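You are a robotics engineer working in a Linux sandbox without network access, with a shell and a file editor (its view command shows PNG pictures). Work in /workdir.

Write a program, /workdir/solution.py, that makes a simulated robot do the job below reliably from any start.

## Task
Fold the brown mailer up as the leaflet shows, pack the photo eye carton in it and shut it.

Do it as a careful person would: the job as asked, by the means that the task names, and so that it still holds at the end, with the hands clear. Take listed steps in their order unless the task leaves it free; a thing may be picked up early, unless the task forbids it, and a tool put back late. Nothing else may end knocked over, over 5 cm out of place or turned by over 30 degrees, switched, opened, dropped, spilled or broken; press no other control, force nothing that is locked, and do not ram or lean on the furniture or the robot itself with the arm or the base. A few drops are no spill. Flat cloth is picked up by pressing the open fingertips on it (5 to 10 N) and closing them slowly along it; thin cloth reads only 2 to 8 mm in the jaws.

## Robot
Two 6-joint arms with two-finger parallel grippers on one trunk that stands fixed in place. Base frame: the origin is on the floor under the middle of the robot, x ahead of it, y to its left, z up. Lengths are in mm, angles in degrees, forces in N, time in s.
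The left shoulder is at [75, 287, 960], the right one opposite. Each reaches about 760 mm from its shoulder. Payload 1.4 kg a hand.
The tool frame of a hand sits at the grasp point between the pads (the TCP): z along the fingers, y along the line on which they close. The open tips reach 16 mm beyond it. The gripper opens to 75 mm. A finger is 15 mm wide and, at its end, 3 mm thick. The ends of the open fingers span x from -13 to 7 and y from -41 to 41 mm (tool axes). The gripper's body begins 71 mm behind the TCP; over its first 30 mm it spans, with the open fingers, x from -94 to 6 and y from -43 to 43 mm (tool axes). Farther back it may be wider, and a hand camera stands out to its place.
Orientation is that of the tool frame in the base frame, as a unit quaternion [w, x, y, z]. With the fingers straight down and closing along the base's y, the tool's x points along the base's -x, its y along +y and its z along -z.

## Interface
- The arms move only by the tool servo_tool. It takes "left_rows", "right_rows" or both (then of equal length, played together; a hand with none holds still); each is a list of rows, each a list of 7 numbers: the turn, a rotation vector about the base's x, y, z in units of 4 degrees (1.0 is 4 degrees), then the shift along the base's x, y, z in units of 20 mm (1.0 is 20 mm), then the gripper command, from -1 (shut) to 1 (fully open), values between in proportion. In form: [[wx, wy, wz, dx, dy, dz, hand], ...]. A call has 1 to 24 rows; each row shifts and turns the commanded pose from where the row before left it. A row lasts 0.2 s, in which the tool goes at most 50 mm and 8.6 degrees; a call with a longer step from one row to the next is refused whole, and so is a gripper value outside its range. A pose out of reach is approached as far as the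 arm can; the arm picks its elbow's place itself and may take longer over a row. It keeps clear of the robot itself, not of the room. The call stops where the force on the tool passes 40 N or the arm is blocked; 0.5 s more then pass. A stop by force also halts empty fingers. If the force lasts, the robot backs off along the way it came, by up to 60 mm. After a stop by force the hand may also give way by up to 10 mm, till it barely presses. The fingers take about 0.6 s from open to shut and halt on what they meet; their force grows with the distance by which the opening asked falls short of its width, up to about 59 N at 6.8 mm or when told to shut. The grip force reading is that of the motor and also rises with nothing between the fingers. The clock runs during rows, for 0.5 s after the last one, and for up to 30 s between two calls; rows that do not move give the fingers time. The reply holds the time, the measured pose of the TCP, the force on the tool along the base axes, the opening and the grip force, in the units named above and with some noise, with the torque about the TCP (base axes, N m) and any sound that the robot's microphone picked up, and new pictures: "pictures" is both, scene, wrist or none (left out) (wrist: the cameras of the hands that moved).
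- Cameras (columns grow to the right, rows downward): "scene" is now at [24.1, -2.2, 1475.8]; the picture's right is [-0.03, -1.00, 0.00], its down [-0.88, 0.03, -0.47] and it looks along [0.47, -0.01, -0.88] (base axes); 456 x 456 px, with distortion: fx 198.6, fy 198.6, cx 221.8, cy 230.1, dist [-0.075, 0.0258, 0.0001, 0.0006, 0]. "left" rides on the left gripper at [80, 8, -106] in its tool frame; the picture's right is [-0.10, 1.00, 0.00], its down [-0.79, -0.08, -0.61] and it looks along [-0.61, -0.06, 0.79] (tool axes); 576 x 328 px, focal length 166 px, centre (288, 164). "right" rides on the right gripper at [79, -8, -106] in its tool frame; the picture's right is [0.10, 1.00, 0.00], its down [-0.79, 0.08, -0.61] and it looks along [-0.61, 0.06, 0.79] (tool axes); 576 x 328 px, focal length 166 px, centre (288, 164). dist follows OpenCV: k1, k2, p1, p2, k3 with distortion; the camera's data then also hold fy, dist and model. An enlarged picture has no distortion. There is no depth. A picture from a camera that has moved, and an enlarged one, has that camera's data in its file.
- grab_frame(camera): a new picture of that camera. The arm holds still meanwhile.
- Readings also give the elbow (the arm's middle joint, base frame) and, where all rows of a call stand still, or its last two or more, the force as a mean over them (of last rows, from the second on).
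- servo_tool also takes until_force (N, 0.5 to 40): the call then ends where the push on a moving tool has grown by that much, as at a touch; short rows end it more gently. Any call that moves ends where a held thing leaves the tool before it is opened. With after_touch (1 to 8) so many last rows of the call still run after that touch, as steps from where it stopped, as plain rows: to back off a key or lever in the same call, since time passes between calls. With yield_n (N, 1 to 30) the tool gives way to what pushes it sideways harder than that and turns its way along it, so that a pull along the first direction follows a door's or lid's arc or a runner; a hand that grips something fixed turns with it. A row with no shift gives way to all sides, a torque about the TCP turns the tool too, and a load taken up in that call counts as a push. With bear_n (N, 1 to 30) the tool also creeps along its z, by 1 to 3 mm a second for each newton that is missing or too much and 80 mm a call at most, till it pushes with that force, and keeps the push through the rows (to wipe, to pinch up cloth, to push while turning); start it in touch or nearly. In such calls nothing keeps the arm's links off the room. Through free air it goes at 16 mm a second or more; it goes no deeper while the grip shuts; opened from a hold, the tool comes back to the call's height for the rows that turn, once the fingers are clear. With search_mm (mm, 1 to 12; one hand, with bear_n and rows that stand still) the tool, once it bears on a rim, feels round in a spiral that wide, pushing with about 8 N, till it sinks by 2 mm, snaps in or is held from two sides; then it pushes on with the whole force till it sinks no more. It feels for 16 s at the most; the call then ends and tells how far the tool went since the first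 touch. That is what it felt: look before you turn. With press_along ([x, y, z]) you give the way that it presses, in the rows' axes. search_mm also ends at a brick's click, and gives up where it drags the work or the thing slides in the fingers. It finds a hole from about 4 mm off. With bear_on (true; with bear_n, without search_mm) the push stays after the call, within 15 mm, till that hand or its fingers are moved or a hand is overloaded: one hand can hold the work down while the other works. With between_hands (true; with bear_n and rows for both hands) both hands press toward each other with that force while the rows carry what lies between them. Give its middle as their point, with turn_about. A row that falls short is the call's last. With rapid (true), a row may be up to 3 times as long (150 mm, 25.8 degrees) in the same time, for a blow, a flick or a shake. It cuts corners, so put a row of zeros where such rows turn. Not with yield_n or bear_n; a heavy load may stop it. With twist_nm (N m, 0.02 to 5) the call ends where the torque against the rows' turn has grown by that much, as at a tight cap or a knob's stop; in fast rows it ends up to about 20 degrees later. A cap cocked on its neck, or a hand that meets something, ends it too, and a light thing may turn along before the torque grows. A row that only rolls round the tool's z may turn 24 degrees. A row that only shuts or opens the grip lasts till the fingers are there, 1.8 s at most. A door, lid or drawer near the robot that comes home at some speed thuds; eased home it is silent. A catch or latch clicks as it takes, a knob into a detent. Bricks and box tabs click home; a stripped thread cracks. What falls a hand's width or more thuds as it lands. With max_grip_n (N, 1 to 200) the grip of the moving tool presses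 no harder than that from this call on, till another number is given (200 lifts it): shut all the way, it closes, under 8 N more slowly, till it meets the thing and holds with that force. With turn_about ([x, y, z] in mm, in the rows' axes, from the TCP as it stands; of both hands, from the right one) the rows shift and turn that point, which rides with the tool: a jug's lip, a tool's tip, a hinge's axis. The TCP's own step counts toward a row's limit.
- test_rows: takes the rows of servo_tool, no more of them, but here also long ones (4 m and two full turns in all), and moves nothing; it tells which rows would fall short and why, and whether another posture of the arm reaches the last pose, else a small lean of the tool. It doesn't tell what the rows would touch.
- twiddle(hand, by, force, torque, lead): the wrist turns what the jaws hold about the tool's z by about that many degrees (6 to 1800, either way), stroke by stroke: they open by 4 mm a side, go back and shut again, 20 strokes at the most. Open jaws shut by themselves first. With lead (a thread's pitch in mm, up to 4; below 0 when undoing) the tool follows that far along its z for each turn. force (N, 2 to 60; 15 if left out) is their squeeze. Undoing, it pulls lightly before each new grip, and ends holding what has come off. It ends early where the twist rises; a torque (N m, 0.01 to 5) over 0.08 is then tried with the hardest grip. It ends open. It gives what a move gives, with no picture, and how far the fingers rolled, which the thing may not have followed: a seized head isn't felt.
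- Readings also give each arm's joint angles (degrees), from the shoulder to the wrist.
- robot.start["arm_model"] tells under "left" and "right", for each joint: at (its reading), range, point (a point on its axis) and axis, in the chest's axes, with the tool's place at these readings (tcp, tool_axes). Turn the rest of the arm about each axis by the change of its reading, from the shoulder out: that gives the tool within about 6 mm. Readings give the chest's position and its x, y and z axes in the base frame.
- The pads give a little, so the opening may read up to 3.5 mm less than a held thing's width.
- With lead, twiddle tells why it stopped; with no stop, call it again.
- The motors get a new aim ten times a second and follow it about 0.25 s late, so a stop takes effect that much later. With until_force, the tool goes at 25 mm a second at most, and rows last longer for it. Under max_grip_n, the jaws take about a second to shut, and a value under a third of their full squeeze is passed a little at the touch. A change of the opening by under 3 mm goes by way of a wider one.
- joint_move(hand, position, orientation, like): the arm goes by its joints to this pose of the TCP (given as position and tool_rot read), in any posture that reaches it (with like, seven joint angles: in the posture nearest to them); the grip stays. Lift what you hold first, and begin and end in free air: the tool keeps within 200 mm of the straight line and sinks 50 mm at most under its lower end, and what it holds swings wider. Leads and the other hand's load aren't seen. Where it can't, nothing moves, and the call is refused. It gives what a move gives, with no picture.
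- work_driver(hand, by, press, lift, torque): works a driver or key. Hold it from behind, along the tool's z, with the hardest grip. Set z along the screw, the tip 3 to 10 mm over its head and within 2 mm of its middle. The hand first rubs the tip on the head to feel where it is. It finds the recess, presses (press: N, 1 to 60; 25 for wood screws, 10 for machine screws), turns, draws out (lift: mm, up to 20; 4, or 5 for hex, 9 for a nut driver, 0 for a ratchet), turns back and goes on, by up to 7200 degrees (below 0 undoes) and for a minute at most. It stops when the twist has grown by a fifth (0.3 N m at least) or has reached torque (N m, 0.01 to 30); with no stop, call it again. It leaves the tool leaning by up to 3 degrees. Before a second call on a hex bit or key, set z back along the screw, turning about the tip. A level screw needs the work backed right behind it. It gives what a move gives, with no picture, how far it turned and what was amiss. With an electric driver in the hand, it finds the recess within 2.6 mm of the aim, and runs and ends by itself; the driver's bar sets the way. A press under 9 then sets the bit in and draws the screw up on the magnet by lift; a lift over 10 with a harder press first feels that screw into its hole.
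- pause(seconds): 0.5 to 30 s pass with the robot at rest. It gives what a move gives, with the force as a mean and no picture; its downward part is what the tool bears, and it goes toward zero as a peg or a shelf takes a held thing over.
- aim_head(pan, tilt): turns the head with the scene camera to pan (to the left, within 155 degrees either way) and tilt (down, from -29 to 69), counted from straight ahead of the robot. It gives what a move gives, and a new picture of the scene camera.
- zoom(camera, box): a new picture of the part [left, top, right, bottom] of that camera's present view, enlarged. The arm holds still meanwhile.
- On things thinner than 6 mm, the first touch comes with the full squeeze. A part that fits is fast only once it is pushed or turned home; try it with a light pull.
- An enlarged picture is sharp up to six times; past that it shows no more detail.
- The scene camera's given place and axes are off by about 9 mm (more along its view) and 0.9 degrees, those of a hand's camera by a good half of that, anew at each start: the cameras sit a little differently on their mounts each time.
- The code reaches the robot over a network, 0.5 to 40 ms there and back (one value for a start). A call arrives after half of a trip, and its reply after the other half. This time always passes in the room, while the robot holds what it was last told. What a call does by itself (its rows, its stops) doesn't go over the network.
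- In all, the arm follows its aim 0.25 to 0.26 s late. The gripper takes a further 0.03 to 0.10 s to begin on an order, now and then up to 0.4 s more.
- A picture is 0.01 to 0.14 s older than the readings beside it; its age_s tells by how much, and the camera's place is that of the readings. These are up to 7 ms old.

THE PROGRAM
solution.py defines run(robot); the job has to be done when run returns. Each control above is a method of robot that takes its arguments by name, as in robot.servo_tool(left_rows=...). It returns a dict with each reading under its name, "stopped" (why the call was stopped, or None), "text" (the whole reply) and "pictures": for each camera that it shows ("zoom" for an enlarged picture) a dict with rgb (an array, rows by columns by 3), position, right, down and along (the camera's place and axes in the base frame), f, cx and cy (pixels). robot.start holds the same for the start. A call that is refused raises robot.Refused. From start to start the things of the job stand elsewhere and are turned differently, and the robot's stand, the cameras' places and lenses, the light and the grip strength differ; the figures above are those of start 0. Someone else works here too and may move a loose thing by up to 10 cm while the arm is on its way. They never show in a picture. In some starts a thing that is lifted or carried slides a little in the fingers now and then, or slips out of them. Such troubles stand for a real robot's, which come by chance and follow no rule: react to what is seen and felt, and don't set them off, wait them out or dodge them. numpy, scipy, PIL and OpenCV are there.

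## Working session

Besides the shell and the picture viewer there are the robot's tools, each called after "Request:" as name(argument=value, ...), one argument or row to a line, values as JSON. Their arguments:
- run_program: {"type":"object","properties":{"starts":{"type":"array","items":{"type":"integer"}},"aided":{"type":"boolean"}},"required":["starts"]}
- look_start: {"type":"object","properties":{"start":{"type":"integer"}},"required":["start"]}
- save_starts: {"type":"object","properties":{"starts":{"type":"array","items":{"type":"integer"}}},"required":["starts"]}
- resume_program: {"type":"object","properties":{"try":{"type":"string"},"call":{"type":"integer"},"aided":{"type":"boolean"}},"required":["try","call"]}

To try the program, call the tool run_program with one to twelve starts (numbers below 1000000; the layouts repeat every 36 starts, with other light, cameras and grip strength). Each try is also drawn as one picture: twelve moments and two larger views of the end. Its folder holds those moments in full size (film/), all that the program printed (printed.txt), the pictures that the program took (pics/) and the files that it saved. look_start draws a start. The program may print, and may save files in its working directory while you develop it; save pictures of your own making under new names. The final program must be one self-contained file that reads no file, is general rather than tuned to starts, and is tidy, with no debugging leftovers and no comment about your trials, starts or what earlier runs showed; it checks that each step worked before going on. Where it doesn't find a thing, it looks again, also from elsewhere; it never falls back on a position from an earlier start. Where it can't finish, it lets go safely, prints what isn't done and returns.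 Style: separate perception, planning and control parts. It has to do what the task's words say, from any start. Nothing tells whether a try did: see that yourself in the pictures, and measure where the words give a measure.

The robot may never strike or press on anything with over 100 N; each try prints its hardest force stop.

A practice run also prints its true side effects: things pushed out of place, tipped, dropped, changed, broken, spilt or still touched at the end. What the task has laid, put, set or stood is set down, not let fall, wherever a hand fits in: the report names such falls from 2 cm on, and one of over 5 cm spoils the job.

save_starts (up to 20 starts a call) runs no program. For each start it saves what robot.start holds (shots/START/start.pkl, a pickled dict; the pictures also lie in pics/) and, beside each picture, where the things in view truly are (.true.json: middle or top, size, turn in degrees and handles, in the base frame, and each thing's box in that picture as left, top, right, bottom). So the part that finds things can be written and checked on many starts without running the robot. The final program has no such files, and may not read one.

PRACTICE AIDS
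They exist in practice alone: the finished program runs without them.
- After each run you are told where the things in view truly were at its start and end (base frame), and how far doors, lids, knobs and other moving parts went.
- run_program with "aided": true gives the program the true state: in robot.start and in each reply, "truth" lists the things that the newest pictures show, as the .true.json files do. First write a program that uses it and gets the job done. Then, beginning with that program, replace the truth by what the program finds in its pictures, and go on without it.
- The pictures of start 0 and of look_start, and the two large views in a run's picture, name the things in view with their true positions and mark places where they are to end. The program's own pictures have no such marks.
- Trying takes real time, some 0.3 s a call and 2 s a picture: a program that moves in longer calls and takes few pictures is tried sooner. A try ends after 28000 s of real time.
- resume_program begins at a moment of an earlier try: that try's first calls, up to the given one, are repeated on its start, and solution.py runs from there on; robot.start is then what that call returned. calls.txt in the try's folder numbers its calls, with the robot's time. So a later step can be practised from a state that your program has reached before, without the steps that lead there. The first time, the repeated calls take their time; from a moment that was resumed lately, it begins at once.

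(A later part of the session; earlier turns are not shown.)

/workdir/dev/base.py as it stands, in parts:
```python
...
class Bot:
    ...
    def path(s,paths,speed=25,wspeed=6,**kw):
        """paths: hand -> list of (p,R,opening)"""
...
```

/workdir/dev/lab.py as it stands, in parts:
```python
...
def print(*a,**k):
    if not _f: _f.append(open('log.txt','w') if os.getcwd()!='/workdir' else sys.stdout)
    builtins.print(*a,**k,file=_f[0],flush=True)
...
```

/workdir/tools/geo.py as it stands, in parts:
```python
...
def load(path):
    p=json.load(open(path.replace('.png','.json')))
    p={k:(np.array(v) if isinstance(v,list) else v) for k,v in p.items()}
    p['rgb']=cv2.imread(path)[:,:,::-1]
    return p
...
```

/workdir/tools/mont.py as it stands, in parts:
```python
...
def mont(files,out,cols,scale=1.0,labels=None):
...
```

```bash
cd /workdir; cat dev/job.py
```

```text
from lab import *
P=dict(X=62,ln=15,xs=-1,tilt=35,az=5,el=52,roll=52,fpre=100,fpush=(20,-20,-40,58),fhold=(22,-6,0),bhead=-85,bpress=(5,2,-30),fpress=(22,-10,-25))
def strong(L,h,g): return g._replace(force=L.H.arms[h].bearable(g,g.force))
def shift(L,g,*v): return g._replace(tip=g.tip+L.M.rot@vec(*v))
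def hold(L,h,p,ln,F=18,up=40):
    H=L.H; S=Side(L.M,h)
    H.move(h,S.at((*p,up+40),ln),S.at((*p,14),ln),speed=25); H.settle(h,2); H.move(h,S.at((*p,2),ln),speed=6); H.move(h,strong(L,h,S.at((*p,2),ln,0,(0,0,-F)))); L.st(h,'hold')
def front_grip(L,f,down=0,o=0,r=0,base=None,h='right'):
    x,y,ln,xs=L.data[h]; s=SIGN[h]
    return tag(grip(L.M,{'front':f},'front',(x*s,y-r),ln*s,xs*s,o,W((0,0,-down)),base),{'front':f})
def carry(L,T,f,lift=4,h='right'):
    H=L.H; M0=L.M; way=[]
    for u in np.linspace(0,1,5):
        L.M=Place(*(M0.values()+(T.values()-M0.values())*u)); g=front_grip(L,f,h=h); way.append(g._replace(tip=g.tip+EZ*lift))
    L.expect(skip=NAMES); H.move(h,*way,speed=8,spin=3); H.move(h,front_grip(L,f,6,h=h),speed=3); L.st(h,'carried','z',move=True)
def scoop(L):
    H=L.H; M=L.M; h='right'; X,tilt=P['X'],P['tilt']; L.data[h]=(X,-82,P['ln'],P['xs'])
    hold(L,'left',(30,-30),(22,8,0)); L.expect(skip=family('front'))
    def g(a,e,o,F=0,out=0):
        rot,sh=frame(M,{'front':a},'front'); edge=sh+rot@vec(X,-109.3-out,-1.5)
        down=M.rot@vec(0,sin(tilt),-cos(tilt)); inw=M.rot@vec(0,cos(tilt),sin(tilt))
        return Goal(edge+down*e+inw*o/2,front_grip(L,90-tilt).rot,o,W(inw*F+rot[:,2]*F*.3))
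    H.move(h,g(0,-60,75,0,12),g(0,-10,75,0,12),speed=35); H.settle(h,1.5)
    H.move(h,g(0,18,75,0,10),g(0,18,75,0,0),speed=6)
    H.move(h,g(6,18,75,1.3),g(12,18,75,2.5),g(20,19,75,3),g(28,20,70,3),g(36,22,60,3),g(45,25,45,3),g(53,30,24,3.5),speed=5)
    H.move(h,front_grip(L,55,0,10,-3)._replace(force=H.goal[h].force*.6),front_grip(L,55,r=-3),Goal(),Goal()); L.st(h,'pinched','z',move=True)
    if not L.dry:
        rot,sh=frame(L.M,{'front':L.angles['front']},'front'); L.data[h]=(*((H.tip(h)-sh)@rot)[:2],P['ln'],P['xs']); print(L.data[h])
    L.expect({'front':55},family('front'))
def pitch(L,top=88):
    H=L.H; M=L.M
    def T(f,p=0,down=0,peak=0):
        R=turn(EX,-p); c=vec(0,56.5,1.5); base=(M.rot@R,M.world(c-R@c)); g=front_grip(L,f,base=base)
        Mf=crease_moment('front',f,55); Mb=crease_moment('back',p,peak); hinge=base[1]+base[0]@vec(62,-56.5,1.5)
        return g._replace(force=W(base[0]@vec(0,down,(Mb-Mf+14*cos(p))/113),-Mf*M.rot[:,0],hinge-g.tip))
    L.lift('left',10); hold(L,'left',(40,86),(27,25,25),up=10)
    H.move('right',*[T(55-.8*p,p,1.5) for p in (5,15,30,45,60,75,top)],speed=10); L.st('right','pitched','z')
    H.move('right',T(0,70,1,top),T(20,46,1,top),speed=15)
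    L.lift('left',10); H.move('left',Side(M,'left').at((150,90,100),(35,10,25)),speed=25)
    H.move('right',*[T(f,p)._replace(force=NO_FORCE) for f,p in ((30,35),(43,20),(55,5))],front_grip(L,62,2),front_grip(L,70,5),speed=12); L.st('right','down','z',move=True)
def clear(M,g,angles,names,way,gap=0):
    Q=M.world(card_points(angles,FINE[np.isin(FINE[:,0],[NAMES.index(k) for k in names])],-1.5)); way=M.rot@vec(*way)
    for k in range(90):
        if hand_gap(g._replace(tip=g.tip+way*k),Q).min()>=-.3: break
    return tag(g._replace(tip=g.tip+way*(k+gap)),angles)
def raise_back(L,a0=30):
    H=L.H; S=Side(L.M,'left'); M=L.M; fam=family('back'); hd=P['bhead']
    def A(a,h,gap=0,by=0): return clear(M,S.at((74,46+154*cos(a),1.5+154*sin(a)-h),(36,by,hd),0,(0,-.5*(gap==0),0)),{'back':a},fam,EY,gap)
    def T(a,F,r,ln,t=-4.5): return clear(M,S.on('back',{'back':a},(68,56.5+r,t),ln,0,F),{'back':a},fam,(0,sin(a),-cos(a)))
    L.expect({'back':a0,'front':90}); g=A(a0,40,20,-4)
    H.follow({'left':[shift(L,g,-100,-60,105),shift(L,g,-75,-10,70),shift(L,g,-45,0,20),g],'right':[front_grip(L,92,6)]},speed=20); L.st('left','behind','z')
    def both(*rows): H.follow({'left':[g for g,f in rows],'right':[front_grip(L,f,6)._replace(force=W((0,0,-6))-W(g.force[:3]*[1,1,0],arm=(g.tip-front_grip(L,f).tip)*[1,1,0])) for g,f in rows]},speed=10)
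    both((A(a0,40,0,-4),92),(A(42,38,0,-2),92),(A(55,36),92),(A(68,36,by=8),92)); L.st('left','68','z')
    def N(a,r,ln,m=170): n=m/r; return T(a,(0,-n*sin(a)-.35*n*cos(a),n*cos(a)-.35*n*sin(a)),r,ln)
    both((N(76,95,(35,26,-70),80),92),(N(82,66,(33,38,-50),110),92),(N(95,52,(32,42,-35),150),88)); L.st('left','95','z')
    both((N(108,48,(28,38,-35)),75),(N(120,47,(24,32,-35)),60),(N(134,47,(18,22,-35),185),52)); L.st('left','134','z')
    if not L.dry and L.angles['back']<100: return False
    out=[front_grip(L,48,0,30,-2),front_grip(L,48,0,30,34)]; out.append(shift(L,out[1],110,25,20))
    def away(): H.move('right',*out,speed=20); L.st('right','away')
    H.move('right',front_grip(L,48,6)._replace(force=H.goal['right'].force))
    flatten(L,'left','back',(18,22,-35),P['bpress'],away)
    H.move('right',*out[::-1],speed=15); H.move('right',front_grip(L,48)); H.move('right',front_grip(L,48,6)); L.st('right','again','z')
    both((N(130,47,(18,22,-35),90),48),(N(118,48,(24,26,-40),60),55),(N(104,50,(28,28,-55),30),70),(N(90,56,(33,22,-72),0),85),(N(76,60,(36,22,-80),0),92)); L.st('left','back','z')
    H.move('left',S.at((160,95,80),(30,15,-80)),S.at((150,5,125),(20,0,-70)),speed=20); L.st('left','off','z',move=True); L.expect({'back':88}); return True
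def flatten(L,h,wall,ln0,ln,between=None):
    H=L.H; S=Side(L.M,h); t=PANELS[wall].outward[1]; p=L.M.local(H.tip(h)); r=np.hypot(p[1]*t-56.5,p[2]-1.5); a=bearing((p[1]*t-56.5,p[2]-1.5)); print(f'r {r:.0f} a {a:.0f}') if not L.dry else 0
    U=lambda b,F,ln=ln,k=.2: tag(strong(L,h,S.at((p[0]*SIGN[h],t*(56.5+r*cos(b)),1.5+r*sin(b)),ln,0,(0,-t*F*k,-F))),{wall:b+3})
    H.move(h,U(a+4,8,ln0,.15),speed=5); L.st(h,'8N','z')
    if between: between()
    H.move(h,U(138,12,ln0),U(141,14),speed=5,spin=3); L.st(h,'turned','z')
    H.move(h,U(147,20),U(160,32),Goal(),speed=5); L.st(h,f'pressed {H.goal[h].force[2]:.0f}','z'); H.move(h,U(143,8,k=.1),U(138,7,ln0,.1),speed=5,spin=3); L.st(h,'eased','z')
def over_front(L):
    H=L.H; h='right'; S=Side(L.M,h); L.expect({'back':88,'front':92,'left back ear':-38,'right back ear':-38})
    H.move('left',Side(L.M,'left').at((90,14,100),P['fhold'])); hold(L,'left',(55,16),P['fhold'],F=28,up=25); bx,by,hd,X=P['fpush']
    H.move(h,front_grip(L,P['fpre']),spin=5); L.st(h,'pre','z'); L.expect(skip=family('front'))
    H.move(h,front_grip(L,58)); H.move(h,front_grip(L,58,0,20),front_grip(L,58,0,20,45)); L.expect({'front':55})
    def T(a,F=0,r=45,t=-5): return tag(S.on('front',{'front':a},(X,-56.5-r,t),(bx,by,hd),0,(0,F*sin(a),F*cos(a))),{'front':a})
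    H.move(h,T(58,0,85,-25),T(58,0,45,-20),speed=15); H.settle(h,1.5); L.st(h,'before','z')
    H.move(h,T(75,1),T(100,2.2),speed=6); L.st(h,'100','z'); H.move(h,T(120,3.4),T(133,4,t=-3),speed=6); L.st(h,'133','z')
    if not L.dry and L.angles['front']<120: return False
    flatten(L,h,'front',(bx,by,hd),P['fpress'])
    H.move(h,T(120,1),T(100),T(88,t=-12),T(88,0,80,-12),speed=8); L.st(h,'off','z',move=True); L.expect({'front':88,'left front ear':-38,'right front ear':-38}); return True
def overhang(d,x,yaw,over=22):
    v=turn(EZ,yaw)@vec(P['X'],-109.3,0); return x,(d-over)*2**.5-v[0]-v[1]-x,yaw
OTHER={'left':'right','right':'left'}
P.update(eback=(42,0,-80),efront=(27,8,10),eboth=(38,0,0),sunder=(45,10,-98))
def take_front(L,h,f=86,x=62,ln=36,xs=1):
    H=L.H; L.data[h]=(x,-82,ln,xs); L.expect(skip=('front',))
    H.move(h,front_grip(L,f,0,40,60,h=h),front_grip(L,f,0,40,40,h=h),speed=20); H.settle(h,2); H.move(h,front_grip(L,f,0,40,h=h),speed=10)
    H.move(h,front_grip(L,f,h=h)); H.move(h,front_grip(L,90,6,h=h)); L.st(h,'took','z',move=True); regrip(L,h); L.expect({'front':90})
def ears(L,h,z=25):
    H=L.H; S=Side(L.M,h); be,fe=f'{h} back ear',f'{h} front ear'
    def E(t,a,ln,r=42,off=9): return tag(S.at((90+r*cos(a)+off*sin(a),t*(56.5-r*sin(a)+off*cos(a)),z),ln),{be if t>0 else fe:max(a,-12)})
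    ln=P['eback']
    H.move(h,S.at((175,50,70),ln),S.at((170,105,40),ln),S.at((133,105,z),ln),speed=25); H.settle(h,2.5); L.st(h,'behind ear')
    H.move(h,E(1,0,ln,44),E(1,30,ln),E(1,60,ln,40),E(1,85,ln,38),speed=8); L.st(h,'back ear','z'); L.expect({be:40})
    ln=P['efront']
    H.move(h,S.at((150,0,z+15),P['eback']),S.at((150,-45,62),ln),S.at((140,-84,50),ln),S.at((130,-84,z),ln),speed=20); L.st(h,'before ear','z')
    H.move(h,E(-1,0,ln,44,6),E(-1,30,ln,off=7),E(-1,60,ln,40),E(-1,85,ln,38,11),speed=8); L.st(h,'front ear','z'); L.expect({fe:40})
    B=lambda X,o,a=None,F=0: S.at((X,0,z),P['eboth'],o) if a is None else tag(S.at((X,0,z),P['eboth'],o,(-F,0,F*.2)),{be:a,fe:a})
    H.move(h,B(155,0),B(155,75),speed=20); H.settle(h,2); L.st(h,'between','z')
    H.move(h,B(125,75,50,1.5),B(103,62,88,4.5),speed=7); L.st(h,'ears 90','z')
    H.move(h,B(85,68,130,4),B(66,75,158,2.5),speed=7); L.st(h,'ears in','z')
    H.move(h,B(100,66,92),B(135,66,80),speed=10); L.st(h,'ears rest','z'); L.expect({be:85,fe:85})
def poke(L,h):
    H=L.H; S=Side(L.M,h); ln=P['eback']; L.expect(skip=family('back'))
    H.move(h,S.at((190,60,110),ln),S.at((170,150,110),ln),S.at((108,150,112),ln),speed=25); H.move(h,S.at((108,50,112),ln),speed=12); L.st(h,'poke','z')
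    H.move(h,S.at((108,85,112),ln),speed=6); H.move(h,S.at((165,85,105),ln),speed=20); L.expect(); L.st(h,'poked','z')
def side(L,h,first=True):
    H=L.H; S=Side(L.M,h); o1=P['sunder']; k=OTHER[h]; s=SIGN[k]; O,T,I=(f'{h} {n}' for n in ('outer','top','inner'))
    def K(r,down=0):
        R=turn(EY,-r*s); c=vec(-93*s,0,1.5); base=(L.M.rot@R,L.M.world(c-R@c)); g=front_grip(L,90,base=base,h=k)
        return g._replace(force=W((0,0,-down)) if down else W((0,0,-1),-s*110*L.M.rot[:,1],L.M.world(c)-g.tip))
    top=P['roll']; H.move(h,S.at((255,30,110),(30,10,-90)),speed=25); L.expect(skip=NAMES)
    H.move(k,*[K(top*u) for u in (.1,.25,.5,.75,1)],speed=10); L.st(k,'rolled','z')
    H.move(k,*[K(top*u) for u in (.75,.5,.25)],K(0,2),K(0,8),speed=12); L.st(k,'down','z',move=True); regrip(L,k); S=Side(L.M,h); L.expect({O:25})
    if first: poke(L,h)
    H.move(h,S.at((228,8,80),o1),S.at((218,8,15),o1),speed=20); H.settle(h,2.5); H.move(h,S.at((186,8,20),o1),S.at((180,8,40),o1),speed=10); L.st(h,'under','z')
    def A(a,ln,Y=8,rad=94,t=-5): return tag(S.at((93+rad*cos(a)-t*sin(a),Y,1.5+rad*sin(a)+t*cos(a)),ln),{O:a})
    H.move(h,A(38,o1,rad=90),A(55,(43,8,-98)),A(75,(35,2,-96)),A(90,(22,-5,-95),0),speed=10); L.st(h,'up','z')
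    if not L.dry and L.angles[O]<70: return False
    def B(a,ln,rad=36,t=-5): return tag(S.at((93-rad*sin(a)-t*cos(a),-4,54.5+rad*cos(a)-t*sin(a)),ln),{O:90,T:a*.7,I:a*.3})
    H.move(h,B(25,(15,-10,-92)),B(50,(8,-14,-90)),B(70,(0,-17,-90)),speed=8); L.st(h,'70','z'); L.save(); L.expect({O:90},skip=(T,I))
    def C(X,z,o,F=(0,0,0)): return S.at((X+o/2,-6,z),(0,-17,-90),o,F)
    H.move(h,C(60,66,38,(-2,0,-3)),C(54,60,44,(0,0,-3)),speed=6); L.st(h,'flat','z')
    H.move(h,C(57,46,40,(0,0,-3)),C(62,37,34,(0,0,-2)),speed=5); L.st(h,'45','z'); L.save()
    return latch(L,h)
def latch(L,h):
    H=L.H; S=Side(L.M,h); O,T,I=(f'{h} {n}' for n in ('outer','top','inner'))
    def C(X,z,o,F=0): return S.at((X+o/2,-6,z),(0,-17,-90),o,(0,0,-F))
    H.move(h,C(68,29,28,2),speed=4)
    for o,F in ((8,10),(8,16),(7,18),(9,18)):
        H.move(h,C(75,19,20,3),speed=4); L.st(h,'deep','z')
        for _ in range(3):
            if H.move(h,C(89.5-o/2,26,o,-1),Goal(),speed=2) is not False: break
        L.st(h,f'light {0 if L.dry else H.reply[h+"_grasp_force"]}','z'); ok=L.dry
        if H.opening(h)<11.5: H.move(h,C(89.5-o/2,12,o,F),speed=3); ok=L.dry or 'click' in H.reply['text']; L.st(h,'slid','z')
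        H.move(h,C(89.5-o/2,22,o))
        if ok: break
        H.move(h,C(75,26,20))
    H.move(h,C(72,20,35)); H.move(h,C(72,90,35)); L.st(h,'away','z',move=True); L.expect({O:90,T:90,I:90}); return ok
def let_go(L,h):
    H=L.H; L.expect(skip=('front',)); H.move(h,front_grip(L,90,h=h),front_grip(L,90,0,24,h=h)); H.move(h,front_grip(L,90,0,24,45,h=h)); g=H.goal[h]; H.move(h,shift(L,g,110*SIGN[h],15,35),speed=25); L.st(h,'let go'); L.expect()
def regrip(L,h):
    if L.dry: return
    rot,sh=frame(L.M,{'front':L.angles['front']},'front'); p=(L.H.tip(h)-sh)@rot; L.data[h]=(p[0]*SIGN[h],p[1],*L.data[h][2:])
def pack(L,c,yaw):
    H=L.H; h='right'; arm=H.arms[h]; M=L.M; best=None
    for flip in (0,180):
      u=vec(cos(yaw+flip),sin(yaw+flip),0); v=np.cross(EZ,u)
      for a in range(-15,46,6):
        for b in (0,-6,6,-12,12):
          R=axes(-unit(EZ+u*np.tan(np.radians(a))+v*np.tan(np.radians(b))),u)
          for end in (0,180):
            T=turn(EZ,M.yaw+end-yaw-flip); g0=Goal(vec(c[0],c[1],736),R,0,NO_FORCE); g1=Goal(M.world((8,-8,9.5)),T@R,0,NO_FORCE)
            m=min(arm_balls(arm,g._replace(tip=g.tip+EZ*dz))[2] for g in (g0,g1) for dz in (0,75))
            sc=min(m,20)-abs(b)*.4-abs(a)*.03-(80 if (g1.rot[:,0]@M.rot[:,0])<0 else 0)
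            if best is None or sc>best[0]: best=sc,g0,g1,(flip,a,b,end,m)
    _,g0,g1,info=best; print(info); up=lambda g,dz,o: g._replace(tip=g.tip+EZ*dz,opening=o)
    H.move(h,shift(L,up(g1,110,75),215,-10,0),up(g0,110,75),up(g0,40,75),speed=25,spin=8); H.settle(h,2); H.move(h,up(g0,0,75),speed=8); H.move(h,up(g0,0,44),Goal()); L.st(h,'carton')
    H.move(h,up(g0,75,44),shift(L,up(g1,75,44),215,-10,0),up(g1,75,44),up(g1,20,44),speed=15); H.settle(h,2); H.move(h,up(g1,0,44)._replace(force=W((0,0,-4))),speed=4); L.st(h,'down')
    H.move(h,up(g1,1,62)); H.move(h,up(g1,80,62),shift(L,up(g1,110,62),150,-30,0),speed=15); L.st(h,'packed','z')
def lid_angles(L): return {k:L.angles.get(k,0) for k in ('back','lid')}
def crease(L,h,name,top=80,ln=45,along=None,squeeze=False,r=27):
    """pinch, turn, then straddle and squeeze; name is 'wing' or 'flap'"""
    H=L.H; S=Side(L.M,h); A=lid_angles(L); n='flap' if name=='flap' else 'right wing'; real=n if name=='flap' else f'{h} wing'; L.expect(skip=(real,))
    pn=PANELS[n]; out=vec(*pn.outward); ang=-ln if name=='flap' else 90-ln; along=along or (45 if name=='flap' else 178)
    spot=lambda r: pn.hinge+out*r+np.abs(out[::-1])*along
    rot,sh=panel_poses(A)['lid']; axis=L.M.rot@rot@vec(PANELS[real].outward[1],-PANELS[real].outward[0],0); ln_=crease_length(n)
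    def G(a,o,back=0,m=0):
        g=S.grip(n,{**A,n:a},spot(r),ang,-1,o); return g._replace(tip=g.tip-g.rot[:,2]*back,force=W(m=axis*m*ln_))
    H.move(h,G(0,50,90),G(0,50,45),speed=25); H.settle(h,2); H.move(h,G(0,50),speed=10); H.move(h,G(0,0)); L.st(h,'held','z')
    H.move(h,G(15,0,0,1),G(30,0,0,.6),*[G(a,0,0,.45) for a in np.linspace(30,top,8)[1:]],speed=5,spin=4); L.st(h,'turned','z')
    a=top*.58; H.move(h,*[G(b,0) for b in np.linspace(top,a,4)[1:]]); H.move(h,G(a,16),G(a,16,45),speed=12); L.st(h,'free','z'); L.expect({real:a})
    if squeeze: crush(L,h,name,top*.49,ln,along,squeeze)
def crush(L,h,name,rest,ln=45,along=30,mode=True):
    H=L.H; S=Side(L.M,h); A=lid_angles(L); n='flap' if name=='flap' else 'right wing'; real=n if name=='flap' else f'{h} wing'
    pn=PANELS[n]; out=vec(*pn.outward); spot=lambda r: pn.hinge+out*r+np.abs(out[::-1])*along; rot,sh=panel_poses(A)['lid']
    nn=L.M.rot@rot[:,2]; o3=L.M.rot@rot@vec(*PANELS[real].outward,0); k=crease_length(n)/154
    def T(a,F=0,rad=35,up=0,gap=16,n=None):
        o=(n or rad*sin(a))+gap; g=S.grip('lid',A,spot(rad*cos(a)+(5 if name=='flap' else 10)+up),-ln,-1,o)
        return g._replace(tip=g.tip+nn*(o/2-gap),force=W((nn*cos(a)-o3*sin(a))*F*k))
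    a0=rest-10; far=T(a0,up=22)
    H.move(h,far._replace(tip=far.tip+EZ*12),far,speed=20); H.settle(h,2); L.st(h,'straddle'); L.expect(skip=(real,'lid'))
    H.move(h,T(a0),T((a0+90)/2,1.5,33),T(90,2.5,32),speed=6); L.st(h,'90','z'); H.move(h,T(115,3,33,gap=14),T(135,3,36,gap=9),speed=6); L.st(h,'over','z')
    H.move(h,T(150,1,36,gap=4),T(180,0,30,gap=1.5,n=6)._replace(opening=0 if mode=='keep' else P.get('sq',3)),Goal(),speed=4); L.st(h,'squeezed','z')
    if mode=='keep': L.expect({real:170}); return
    H.move(h,T(150,gap=6),T(130,gap=10),T(110),T(90),T(70),speed=6); H.move(h,T(70,up=35),speed=15); L.st(h,'rest','z'); L.expect({real:90})
def flap(L,h,X=38,ln=45,tool=68,back=-52,fore=10):
    H=L.H; S=Side(L.M,h); A=lid_angles(L); L.expect(skip=('flap',)); a0=A['back']+A['lid']-90; axis=L.M.rot[:,0]
    def G(a,t,o=0,out=0,m=0,F=0):
        An={'back':A['back'],'lid':a+90-A['back'],'flap':t-a}; g=S.grip('flap',An,(X,218.7+27),-ln,-1,o,(0,-F*cos(a),-F*sin(a)))
        return tag(g._replace(tip=g.tip-g.rot[:,2]*out,force=g.force+W(m=axis*m*154)),An)
    H.move(h,G(a0,a0,50,90),G(a0,a0,50,45),speed=25); H.settle(h,2); H.move(h,G(a0,a0,50),speed=10); H.move(h,G(a0,a0)); L.st(h,'held','z')
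    H.move(h,G(a0,a0+15,m=1),*[G(a0,t,m=.5) for t in np.linspace(a0+30,tool,4)],speed=5,spin=4); L.st(h,'turned','z')
    H.move(h,G(a0-14,tool,m=.5,F=-2),*[G(a,tool,m=.6,F=-1.5) for a in np.linspace(-28,back,3)],speed=6); L.st(h,'back','z')
    H.move(h,*[G(a,tool,m=.3) for a in np.linspace(back,fore,6)[1:]],speed=8); L.st(h,'fore','z')
    H.move(h,G(0,60)); H.move(h,G(0,60,20),G(0,60,20,45),speed=12); L.st(h,'free','z')
P.update(wall=(33,-5,-90),wallat=(90.5,0),tX=12,tln=33)
def hold_wall(L,h,F=16):
    H=L.H; S=Side(L.M,h); ln=P['wall']; X,Y=P['wallat']; L.expect(skip=(f'{h} top',f'{h} inner',f'{h} outer'))
    H.move(h,S.at((X+45,Y-20,110),ln),S.at((X,Y,66),ln),speed=20); H.settle(h,1); H.move(h,S.at((X,Y,57),ln),speed=4); H.move(h,S.at((X,Y,57),ln,0,(0,0,-F))); L.st(h,'wall','z',move=True)
def tuck(L,h,part=0):
    H=L.H; S=Side(L.M,h); X,ln=P['tX'],P['tln']; th0=L.angles['flap']; L.expect(skip=('lid','flap'))
    def pts(B,a,th,s,r):
        rot,sh=panel_poses({'back':B,'lid':a+90-B})['lid']; c=sh+rot@vec(X,218.7,0)
        return c+rot@vec(0,-s,-1.5),c+rot@vec(0,r*cos(th)+1.5*sin(th),r*sin(th)-1.5*cos(th)),rot
    def G(rear,tilt,o,ang,F=(0,0,0)):
        Rt=turn(EX,tilt); R=Rt@axes(-vec(sin(ln),0,cos(ln)),EX)
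        return tag(S.world(rear+Rt@vec(0,-o/2,7*sin(ln)),R,o,F),ang)
    def U(B,a,s,tilt=0,o=75,F=0,off=(0,0,0),th=th0):
        rear,_,rot=pts(B,a,th,s,0); return G(rear+off,tilt,o,{'back':B,'lid':a+90-B,'flap':th},rot[:,2]*F)
    def T(B,a,th,s,r=36,F=(0,0,0)):
        rear,front,_=pts(B,a,th,s,r); v=rear-front; return G(rear,bearing(v[1:]),np.linalg.norm(v),{'back':B,'lid':a+90-B,'flap':th},F)
    s=33
    if part<1:
        H.move(h,U(85,0,s,off=(0,10,50)),U(85,0,s,off=(0,8,0)),speed=20); H.settle(h,1.5); L.st(h,'over')
        H.track(h,U(91,10,s,F=.3),U(91,20,s,F=.5),U(91,35,s,F=.8),step=7); L.st(h,'35','z')
        H.track(h,U(91,47,s,-2,F=1),U(91,58,s,-5,F=1),step=5); L.st(h,'58','z'); L.save()
    H.track(h,T(91,58,th0,s,37,(0,0,-.8)),T(91,58,75,s+1,36,(0,.3,-.8))); L.st(h,'75','z')
    H.track(h,T(91,59,92,s+2,35,(0,.8,-.8)),T(91,60,110,s+3,35,(0,1,-.8))); L.st(h,'110','left'); L.save()
    hinge=vec(X,55.3,54.4)
    def now():
        p,R=H.pose(h); o=H.goal[h].opening; R=S.flip[:,None]*(L.M.rot.T@R)*vec(1,S.flip[0],1); tilt=bearing(-R[1:,1]); v=L.M.local(p)*S.flip-turn(EX,tilt)@vec(0,-o/2,7*sin(ln))-hinge
        H.bias[h]=np.zeros(6); H.goal[h]=H.goal[h]._replace(tip=p); return bearing((v[2],-v[1]))+1.2,np.hypot(*v[1:]),tilt,o
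    a,r,tilt,o=now(); print(f'a {a:.0f} r {r:.0f} tilt {tilt:.0f} o {o:.0f}') if not L.dry else 0
    def V(a,tilt,o,F,up=0): return G(hinge+r*vec(0,-sin(a-1.2),cos(a-1.2))+EZ*up,tilt,o,{},F*vec(0,-cos(a),-sin(a)))
    H.track(h,V((a+71)/2,tilt+(71-a)/2,o,1.2),V(71,tilt+71-a,o,1.2),step=3); L.st(h,'in','left'); L.save()
    a,r,tilt,o=now(); print(f'a {a:.0f} r {r:.0f} tilt {tilt:.0f} o {o:.0f}') if not L.dry else 0
    H.track(h,V(a+1,tilt-8,o+8,1.3),V(a+3,tilt-20,o+22,1.5)); L.st(h,'clear','left')
    H.track(h,V(a+7,2,68,1.5),V(86,0,68,2),V(93,0,68,3)); L.st(h,'pressed','left'); L.save()
    H.move(h,V(90,0,68,0),V(90,0,68,0,20),speed=4); H.move(h,shift(L,V(90,0,68,0,80),40*SIGN[h],0,0),speed=20); L.st(h,'shut','z')
def seq(L):
    hold_wall(L,'left'); tuck(L,'right')
```

```bash
cd /workdir; cat dev/dry.py dev/scan.py; cat build.py sh2.sh; cat solution.py | head -50; cat tools/mont.py
```

```text
from lab import *
import lab
def leaf_gap(B,d):
    n=B[0][:,:2].sum(1)/2**.5-d-405; s=(B[0][:,0]-B[0][:,1])/2**.5
    return (np.maximum(-n*.81+(B[0][:,2]-730)*.59,s-450)-B[1]).min()
def gaps(goal,points):
    x,y,z=((points-goal.tip)@goal.rot).T; depth,aside=-z,np.abs(y)-goal.opening/2
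    finger=np.max([-depth,depth-90,x-7,.71*(-x-8-depth),-aside,.95*(aside-3-.32*depth)],0)
    body=np.max([85-depth,depth-190,x-7,-x-94,np.abs(y)-45],0); camera=np.max([np.abs(depth-130)-18,-x,x-100,np.abs(y)-22],0)
    return finger,np.minimum(body,camera)
class DryHands:
    def __init__(s,L,d,step):
        s.L=L; s.d=d; s.step=step; s.arms={h:Arm(h,(60,-300*SIGN[h],960)) for h in HANDS}
        for a in s.arms.values(): a.errors=a.errors*0
        R0=axes(-EZ,-EX); s.goal={'left':Goal(vec(230,480,930),R0,0,NO_FORCE),'right':Goal(vec(250,-450,930),R0,0,NO_FORCE)}
        s.B={h:arm_balls(s.arms[h],s.goal[h]) for h in HANDS}; s.reset(); s.jump=set(HANDS); s.worst={}
    def reset(s): s.m={}
    def note(s,k,v,w=''):
        if v<s.m.get(k,(1e9,))[0]: s.m[k]=(v,w)
    def follow(s,paths,**k):
        for i in range(max(map(len,paths.values()))):
            ends={h:Goal(*(o if n is None else n for o,n in zip(s.goal[h],p[min(i,len(p)-1)]))) for h,p in paths.items()}
            ends={h:g._replace(force=W(g.force)) for h,g in ends.items()}
            n=1 if s.jump&set(paths) else max(Hands.pieces(s.goal[h],e,s.step,s.step) for h,e in ends.items()); s.jump-=set(paths)
            a0=dict(s.L.plan); a1={}
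            for h,p in paths.items(): a1.update(getattr(p[min(i,len(p)-1)].tip,'angles',None) or {})
            for u in np.arange(1,n+1)/n:
                s.L.plan.update({k:a0.get(k,0)+(v-a0.get(k,0))*u for k,v in a1.items()})
                for h,e in ends.items():
                    a=s.goal[h]; g=Goal(a.tip+(e.tip-a.tip)*u,blend(a.rot,e.rot,u) if n>1 else e.rot,a.opening+(e.opening-a.opening)*u,a.force+(e.force-a.force)*u)
                    B=s.B[h]=arm_balls(s.arms[h],g); q=s.arms[h].readings(g.tip,g.rot)[0]; j=np.minimum(q-Arm.LOW,Arm.HIGH-q)
                    s.note(h[0]+'lim',B[2],f'j{j.argmin()+1}' if j.min()<B[2]+8 else 'far'); s.note(h[0]+'st',B[3]); s.note(h[0]+'leaf',leaf_gap(B,s.d))
                    if s.L.full:
                        pts=g.tip+hand_pts(g.opening)@g.rot.T; far=np.linalg.norm(pts-g.tip,axis=1)>50+g.opening/2; on=pts[:,:2].sum(1)/2**.5>s.d-10
                        s.note(h[0]+'low',min([99,*(pts[far&on,2]-730),*(B[0][:14,2]-B[1][:14]-730)]))
                        P,names=s.L.cloud(); fg,dd=gaps(g,P); fg[np.linalg.norm(P-g.tip,axis=1)<14+g.opening/2]=99
                        db=(np.linalg.norm(P[::3,None]-B[0][:14],axis=2)-B[1][:14]).min(1); dd[::3]=np.minimum(dd[::3],db)
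                        s.note(h[0]+'card',dd.min(),AB.get(NAMES[names[dd.argmin()]],'fl')); s.note(h[0]+'fin',fg.min()+8,AB.get(NAMES[names[fg.argmin()]],'fl'))
                s.note('gap',ball_gap(*s.B.values()))
            s.goal.update(ends)
        return True
    def move(s,h,*g,**k): return s.follow({h:g})
    track=move
    def settle(s,*a,**k): return 0
    def tip(s,h): return s.goal[h].tip
    def pose(s,h): return s.goal[h][:2]
    def opening(s,h): return s.goal[h].opening
NEED={'lim':12,'st':20,'leaf':25,'low':8,'card':8,'fin':3,'gap':10}
class Dry(Lab):
    dry=True
    def __init__(s,x,y,yaw,d=153,angles={},full=True,quiet=False,step=30):
        s.M=Place(x,y,yaw); s.full=full; s.quiet=quiet; s.H=DryHands(s,d,step); s.plan=dict(angles); s.angles=s.plan; s.skip=(); s.score=[]; s.data={}; s._c=None
    def cloud(s):
        key=(tuple(s.plan.items()),s.skip,tuple(s.M.values()))
        if s._c is None or s._c[0]!=key:
            rows=GRID[~np.isin(GRID[:,0],[NAMES.index(k) for k in s.skip])]; s._c=key,s.M.world(card_points(s.plan,rows if len(rows) else GRID[:1]))-EZ*500*(len(rows)==0),(rows if len(rows) else GRID[:1])[:,0].astype(int)
        return s._c[1:]
    def expect(s,angles={},skip=()): s.plan.update(angles); s.skip=tuple(skip)
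    def st(s,h,tag='',*a,**k):
        r={k:(v[0]+15*(k=='gap'))/NEED[k if k=='gap' else k[1:]] for k,v in s.H.m.items()}; s.score+=[v if 'fin' not in k else v*2 for k,v in r.items()]
        if not s.quiet and r and min(r.values())<2: print(f'{tag:10s}',' '.join(f"{'*' if r[k]<1 else ''}{k}{v[0]:.0f}{v[1]}" for k,v in s.H.m.items() if r[k]<(1.8 if 'fin' in k else 2)))
        s.H.reset()
    def save(s): pass
    def chk(s): return ''
    def value(s): return -np.log(np.exp(-3*np.minimum(s.score,4)).sum())/3
def tune(f,x0,sd,n=150,seed=0):
    """f(x) -> value; simple hill climb"""
    rng=np.random.default_rng(seed); x=vec(*x0); sd=vec(*sd); v=f(x)
    for k in range(n):
        y=x+sd*rng.normal(size=len(x))*(rng.random(len(x))<.6)*(1-.8*k/n); w=f(y)
        if w>v: v,x=w,y
    return v,x
import sys,time; sys.path.insert(0,'/workdir/dev')
from dry import *
from job import *
W2={'back':88,'front':90,**{f'{h} {n}':-38 for h in HANDS for n in ('front ear','back ear')}}
LEFT={**W2,**{f'left {n}':90 for n in ('outer','top','inner','front ear','back ear')}}
BOX={**LEFT,**{f'right {n}':90 for n in ('outer','top','inner','front ear','back ear')},'flap':0}
def p1(L): scoop(L)
def p2(L): L.data['right']=(62,-82,15,-1); L.H.move('right',front_grip(L,55)); L.H.move('left',Side(L.M,'left').at((30,-30,10),(22,8,0))); pitch(L); raise_back(L); over_front(L)
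def p3(L): take_front(L,'right'); ears(L,'left'); side(L,'left')
def p4(L): take_front(L,'left',90,48); ears(L,'right'); side(L,'right',False)
def p5(L): hold_wall(L,'right'); crease(L,'left','wing',95,squeeze=True)
def p6(L): hold_wall(L,'left'); crease(L,'right','wing',95,squeeze=True); flap(L,'right',X=12,ln=38); L.expect({'flap':55}); tuck(L,'right')
PH={1:(p1,{},(339,21,-60)),2:(p2,{},(362,35,-53)),3:(p3,W2,(395,5,-67)),4:(p4,LEFT,(390,100,-92)),5:(p5,BOX,(395,30,-90)),6:(p6,BOX,(395,30,-90))}
def fix(k,p,d):
    x,y,yaw=p
    if k==1: return overhang(d,x,np.clip(yaw,-72,-35))
    lo=57*abs(cos(yaw+45))+93*abs(sin(yaw+45))+(8 if k==2 else 15); hi=128 if k==2 else 270
    e=(x+y)/2**.5-d; c=(np.clip(e,lo,hi)-e)/2**.5; return x+c,y+c,yaw
def f(k,p,d,quiet=True):
    L=Dry(*fix(k,p,d),d,PH[k][1],step=70,full=False,quiet=quiet); PH[k][0](L); return L.value()
if __name__=='__main__':
    for k in map(int,sys.argv[1]):
        for d in (55,100,153,205,260):
            p0=vec(*PH[k][2])+vec(0,(d-153)*1.41*(k<3),0); v,p=tune(lambda p:f(k,p,d),fix(k,p0,d),(18,22,7),70); p=fix(k,p,d)
            print(f'P{k} d{d} v{v:.2f}',np.round(p),f'e{(p[0]+p[1])/2**.5-d:.0f}',flush=True)
            if v<.9: f(k,p,d,False)
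import glob,sys
src=''.join(open(f).read() for f in sorted(glob.glob('/workdir/src/[a-z]_*.py')))
open('/workdir/dev/sol.py','w').write(src)
if len(sys.argv)>1: open('/workdir/solution.py','w').write(src)
print(len(src.split('\n')),'lines')
#!/bin/bash
cd /workdir; rm -f v/a.png; W=250 ./show.sh ${1:-30} ${2:-4} ${3:-0.55} ${4:-12} | sed -E 's/(Lo|Lt|Li|Ro|Rt|Ri|LF|RF|LB|RB)=-?[0-9]+ //g'
import sys; sys.path.insert(0,'/workdir/dev')
from job import *
def run(robot):
    L=Lab(robot); H=L.H; R0=axes(-EZ,-EX); park={'left':vec(230,480,930),'right':vec(250,-450,930)}
    H.follow({h:[Goal(park[h],R0,0)] for h in HANDS},speed=35)
    out={'start':{k:v for k,v in robot.start.items() if k!='pictures'}}
    out['scene']=robot.grab_frame(camera='scene'); v=View(out['scene']['pictures']['scene']); T=truth(robot.start)
    for k,P,size in (('wide',vec(470,20,730),800),('blank',L.M.world((0,50,0)),520),('yellow',vec(*T['photo eye carton']['centre']),200)):
        u,w=v.pixels(P); h=size/2*v.focal[0]/v.depth(P); out[k]=robot.zoom(camera='scene',box=[int(u-h),int(w-h),int(u+h),int(w+h)])
    pickle.dump(out,open('look.pkl','wb'))
import sys,cv2,numpy as np
def mont(files,out,cols,scale=1.0,labels=None):
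    ims=[cv2.imread(f) if isinstance(f,str) else f for f in files]
    ims=[cv2.resize(i,None,fx=scale,fy=scale,interpolation=cv2.INTER_CUBIC if scale>1 else cv2.INTER_AREA) for i in ims]
    h=max(i.shape[0] for i in ims);w=max(i.shape[1] for i in ims)
    rows=(len(ims)+cols-1)//cols
    M=np.zeros((rows*h,cols*w,3),np.uint8)
    for k,i in enumerate(ims):
        i=i.copy()
        l=labels[k] if labels else (files[k][-28:] if isinstance(files[k],str) else str(k))
        cv2.putText(i,l,(3,12),0,0.4,(0,255,255),1)
        M[k//cols*h:k//cols*h+i.shape[0],k%cols*w:k%cols*w+i.shape[1]]=i
    cv2.imwrite(out,M)
if __name__=='__main__':
    mont(sys.argv[4:],sys.argv[1],int(sys.argv[2]),float(sys.argv[3]))
```

```bash
cd /workdir; sed -i "s/,flush=True)/)/" dev/scan.py; (timeout 1500 python3 dev/scan.py 135 > /tmp/scan135.txt 2>&1 &) ; (timeout 1500 python3 dev/scan.py 246 > /tmp/scan246.txt 2>&1 &); python3 - <<'E'
import pickle,sys,cv2,numpy as np
sys.path.insert(0,'tools'); from mont import mont
ims=[]
for i in (0,2,5,7,11,13):
    d=pickle.load(open(f'data/look{i}.pkl','rb'))
    p=d['wide']['pictures']['zoom']; ims.append(p['rgb'][...,::-1].copy()); print(i,p['rgb'].shape,p['f'],p['cx'],p['cy'],d['scene']['pictures']['scene']['rgb'].shape)
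print(list(d['start']['truth'][0].keys()),[t['name'] for t in d['start']['truth']])
print([k for k in p])
mont(ims,'v/a.png',3,0.75,[str(i) for i in (0,2,5,7,11,13)])
E
```

```text
0 (456, 456, 3) 479.0 251.9 257.6 (456, 456, 3)
2 (456, 456, 3) 463.6 285.5 315.4 (456, 456, 3)
5 (456, 456, 3) 468.0 246.6 316.8 (456, 456, 3)
7 (456, 456, 3) 465.6 241.6 321.0 (456, 456, 3)
11 (456, 456, 3) 472.7 301.0 245.7 (456, 456, 3)
13 (456, 456, 3) 469.8 148.7 253.5 (456, 456, 3)
['name', 'centre', 'size', 'yaw', 'tilt', 'foot_top_z'] ['brown mailer', 'photo eye carton', 'brown mailer inside', 'brown mailer front wall', 'brown mailer left front ear', 'brown mailer left outer wall', 'brown mailer left wall top', 'brown mailer left inner wall', 'brown mailer back wall', 'brown mailer left back ear', 'brown mailer right front ear', 'brown mailer right outer wall', 'brown mailer right wall top', 'brown mailer right back ear', 'brown mailer lid', 'brown mailer left lid wing']
['position', 'right', 'down', 'along', 'f', 'cx', 'cy', 'age_s', 'rgb']
```

View /workdir/v/a.png

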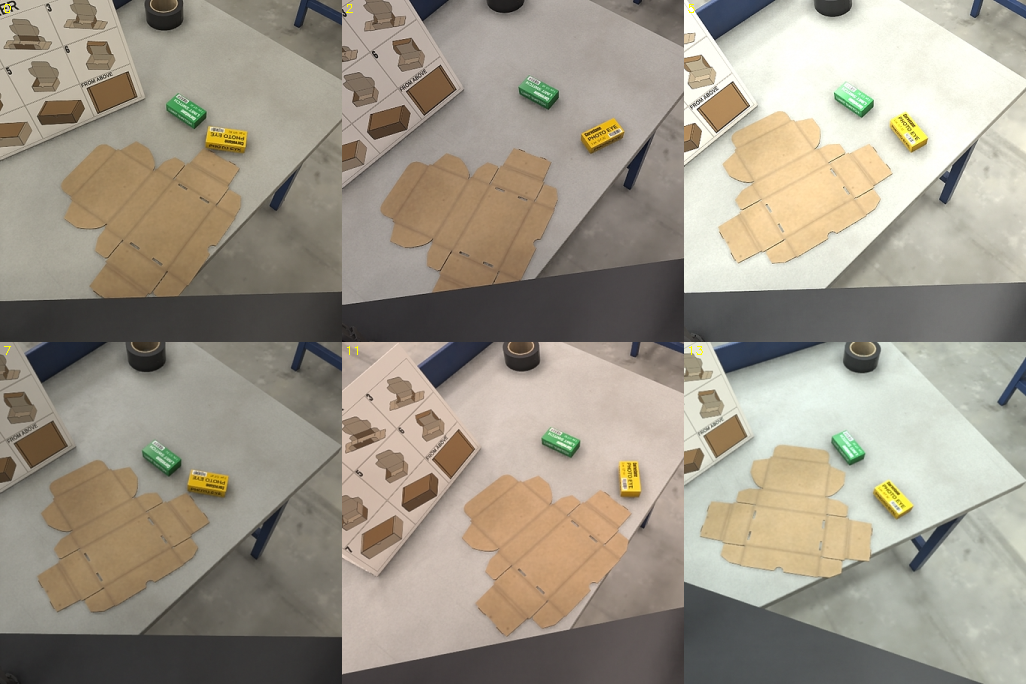

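```bash
cd /workdir; for r in 047 071 075 076 081 083 089 092; do echo $r $(ls runs/${r}_start14/pics/*zoom*.png | wc -l) $(ls runs/${r}_start14/pics/ | head -3) ; done; cat $(ls runs/083_start14/pics/*zoom*.json | head -1); ls runs/083_start14/; cat /tmp/scan135.txt /tmp/scan246.txt
```

```text
047 5 093_right.json 093_right.png 096_right.json
071 21 125_zoom.json 125_zoom.png 128_zoom.json
075 22 191_zoom.json 191_zoom.png 203_zoom.json
076 9 253_zoom.json 253_zoom.png 255_zoom.json
081 16 273_zoom.json 273_zoom.png 274_zoom.json
083 36 300_zoom.json 300_zoom.png 311_zoom.json
089 25 407_zoom.json 407_zoom.png 408_zoom.json
092 4 494_zoom.json 494_zoom.png 500_zoom.json
{"position": [21.2, 7.1, 1473.7], "right": [0.105, -0.9945, 0.0], "down": [-0.8924, -0.0942, -0.4412], "along": [0.4388, 0.0463, -0.8974], "f": 1086.9, "cx": 176.3, "cy": 261.4, "age_s": 0.038}calls.txt
film
film.png
kin.txt
log.txt
pics
printed.txt
solution.py
state268.pkl
state288.pkl
state302.pkl
state306.pkl
state333.pkl
state354.pkl
state361.pkl
state375.pkl
state390.pkl
P1 d55 v2.60 [ 371. -168.  -46.] e88
P1 d100 v3.20 [ 389. -125.  -45.] e87
P1 d153 v3.31 [408. -74. -42.] e83
P1 d205 v3.31 [419. -13. -40.] e82
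P1 d260 v3.31 [419.  64. -40.] e82
P3 d55 v0.65 [374. -79. -67.] e153
took       rlim15j6
behind ear lleaf26
before ear lst32
rolled     lst40 rlim21j6
down       rlim16j6
poke       lleaf34
under      lst27 lleaf47
P2 d55 v-0.13 [ 391. -132.  -43.] e128
behind     lleaf26
68         lleaf43
off        lst35
hold       lst24 *gap-7
pre        gap-4
before     rlim20j6
133        gap-1
8N         gap-3
turned     rlim17j6 *gap-7
pressed -32 rlim17j6 *gap-15
eased      rlim18j6 *gap-8
```

```bash
cd /workdir; python3 - <<'E'
import sys,glob; sys.path.insert(0,'tools'); from mont import mont
f=[]
for r,k in (('071',-1),('075',3),('081',-1),('083',-1),('089',-1),('092',-1)):
    f.append(sorted(glob.glob(f'runs/{r}_start14/pics/*zoom*.png'))[k])
print(f); mont(f,'v/a.png',3,1.0)
E
```

```text
['runs/071_start14/pics/189_zoom.png', 'runs/075_start14/pics/211_zoom.png', 'runs/081_start14/pics/325_zoom.png', 'runs/083_start14/pics/443_zoom.png', 'runs/089_start14/pics/494_zoom.png', 'runs/092_start14/pics/540_zoom.png']
```

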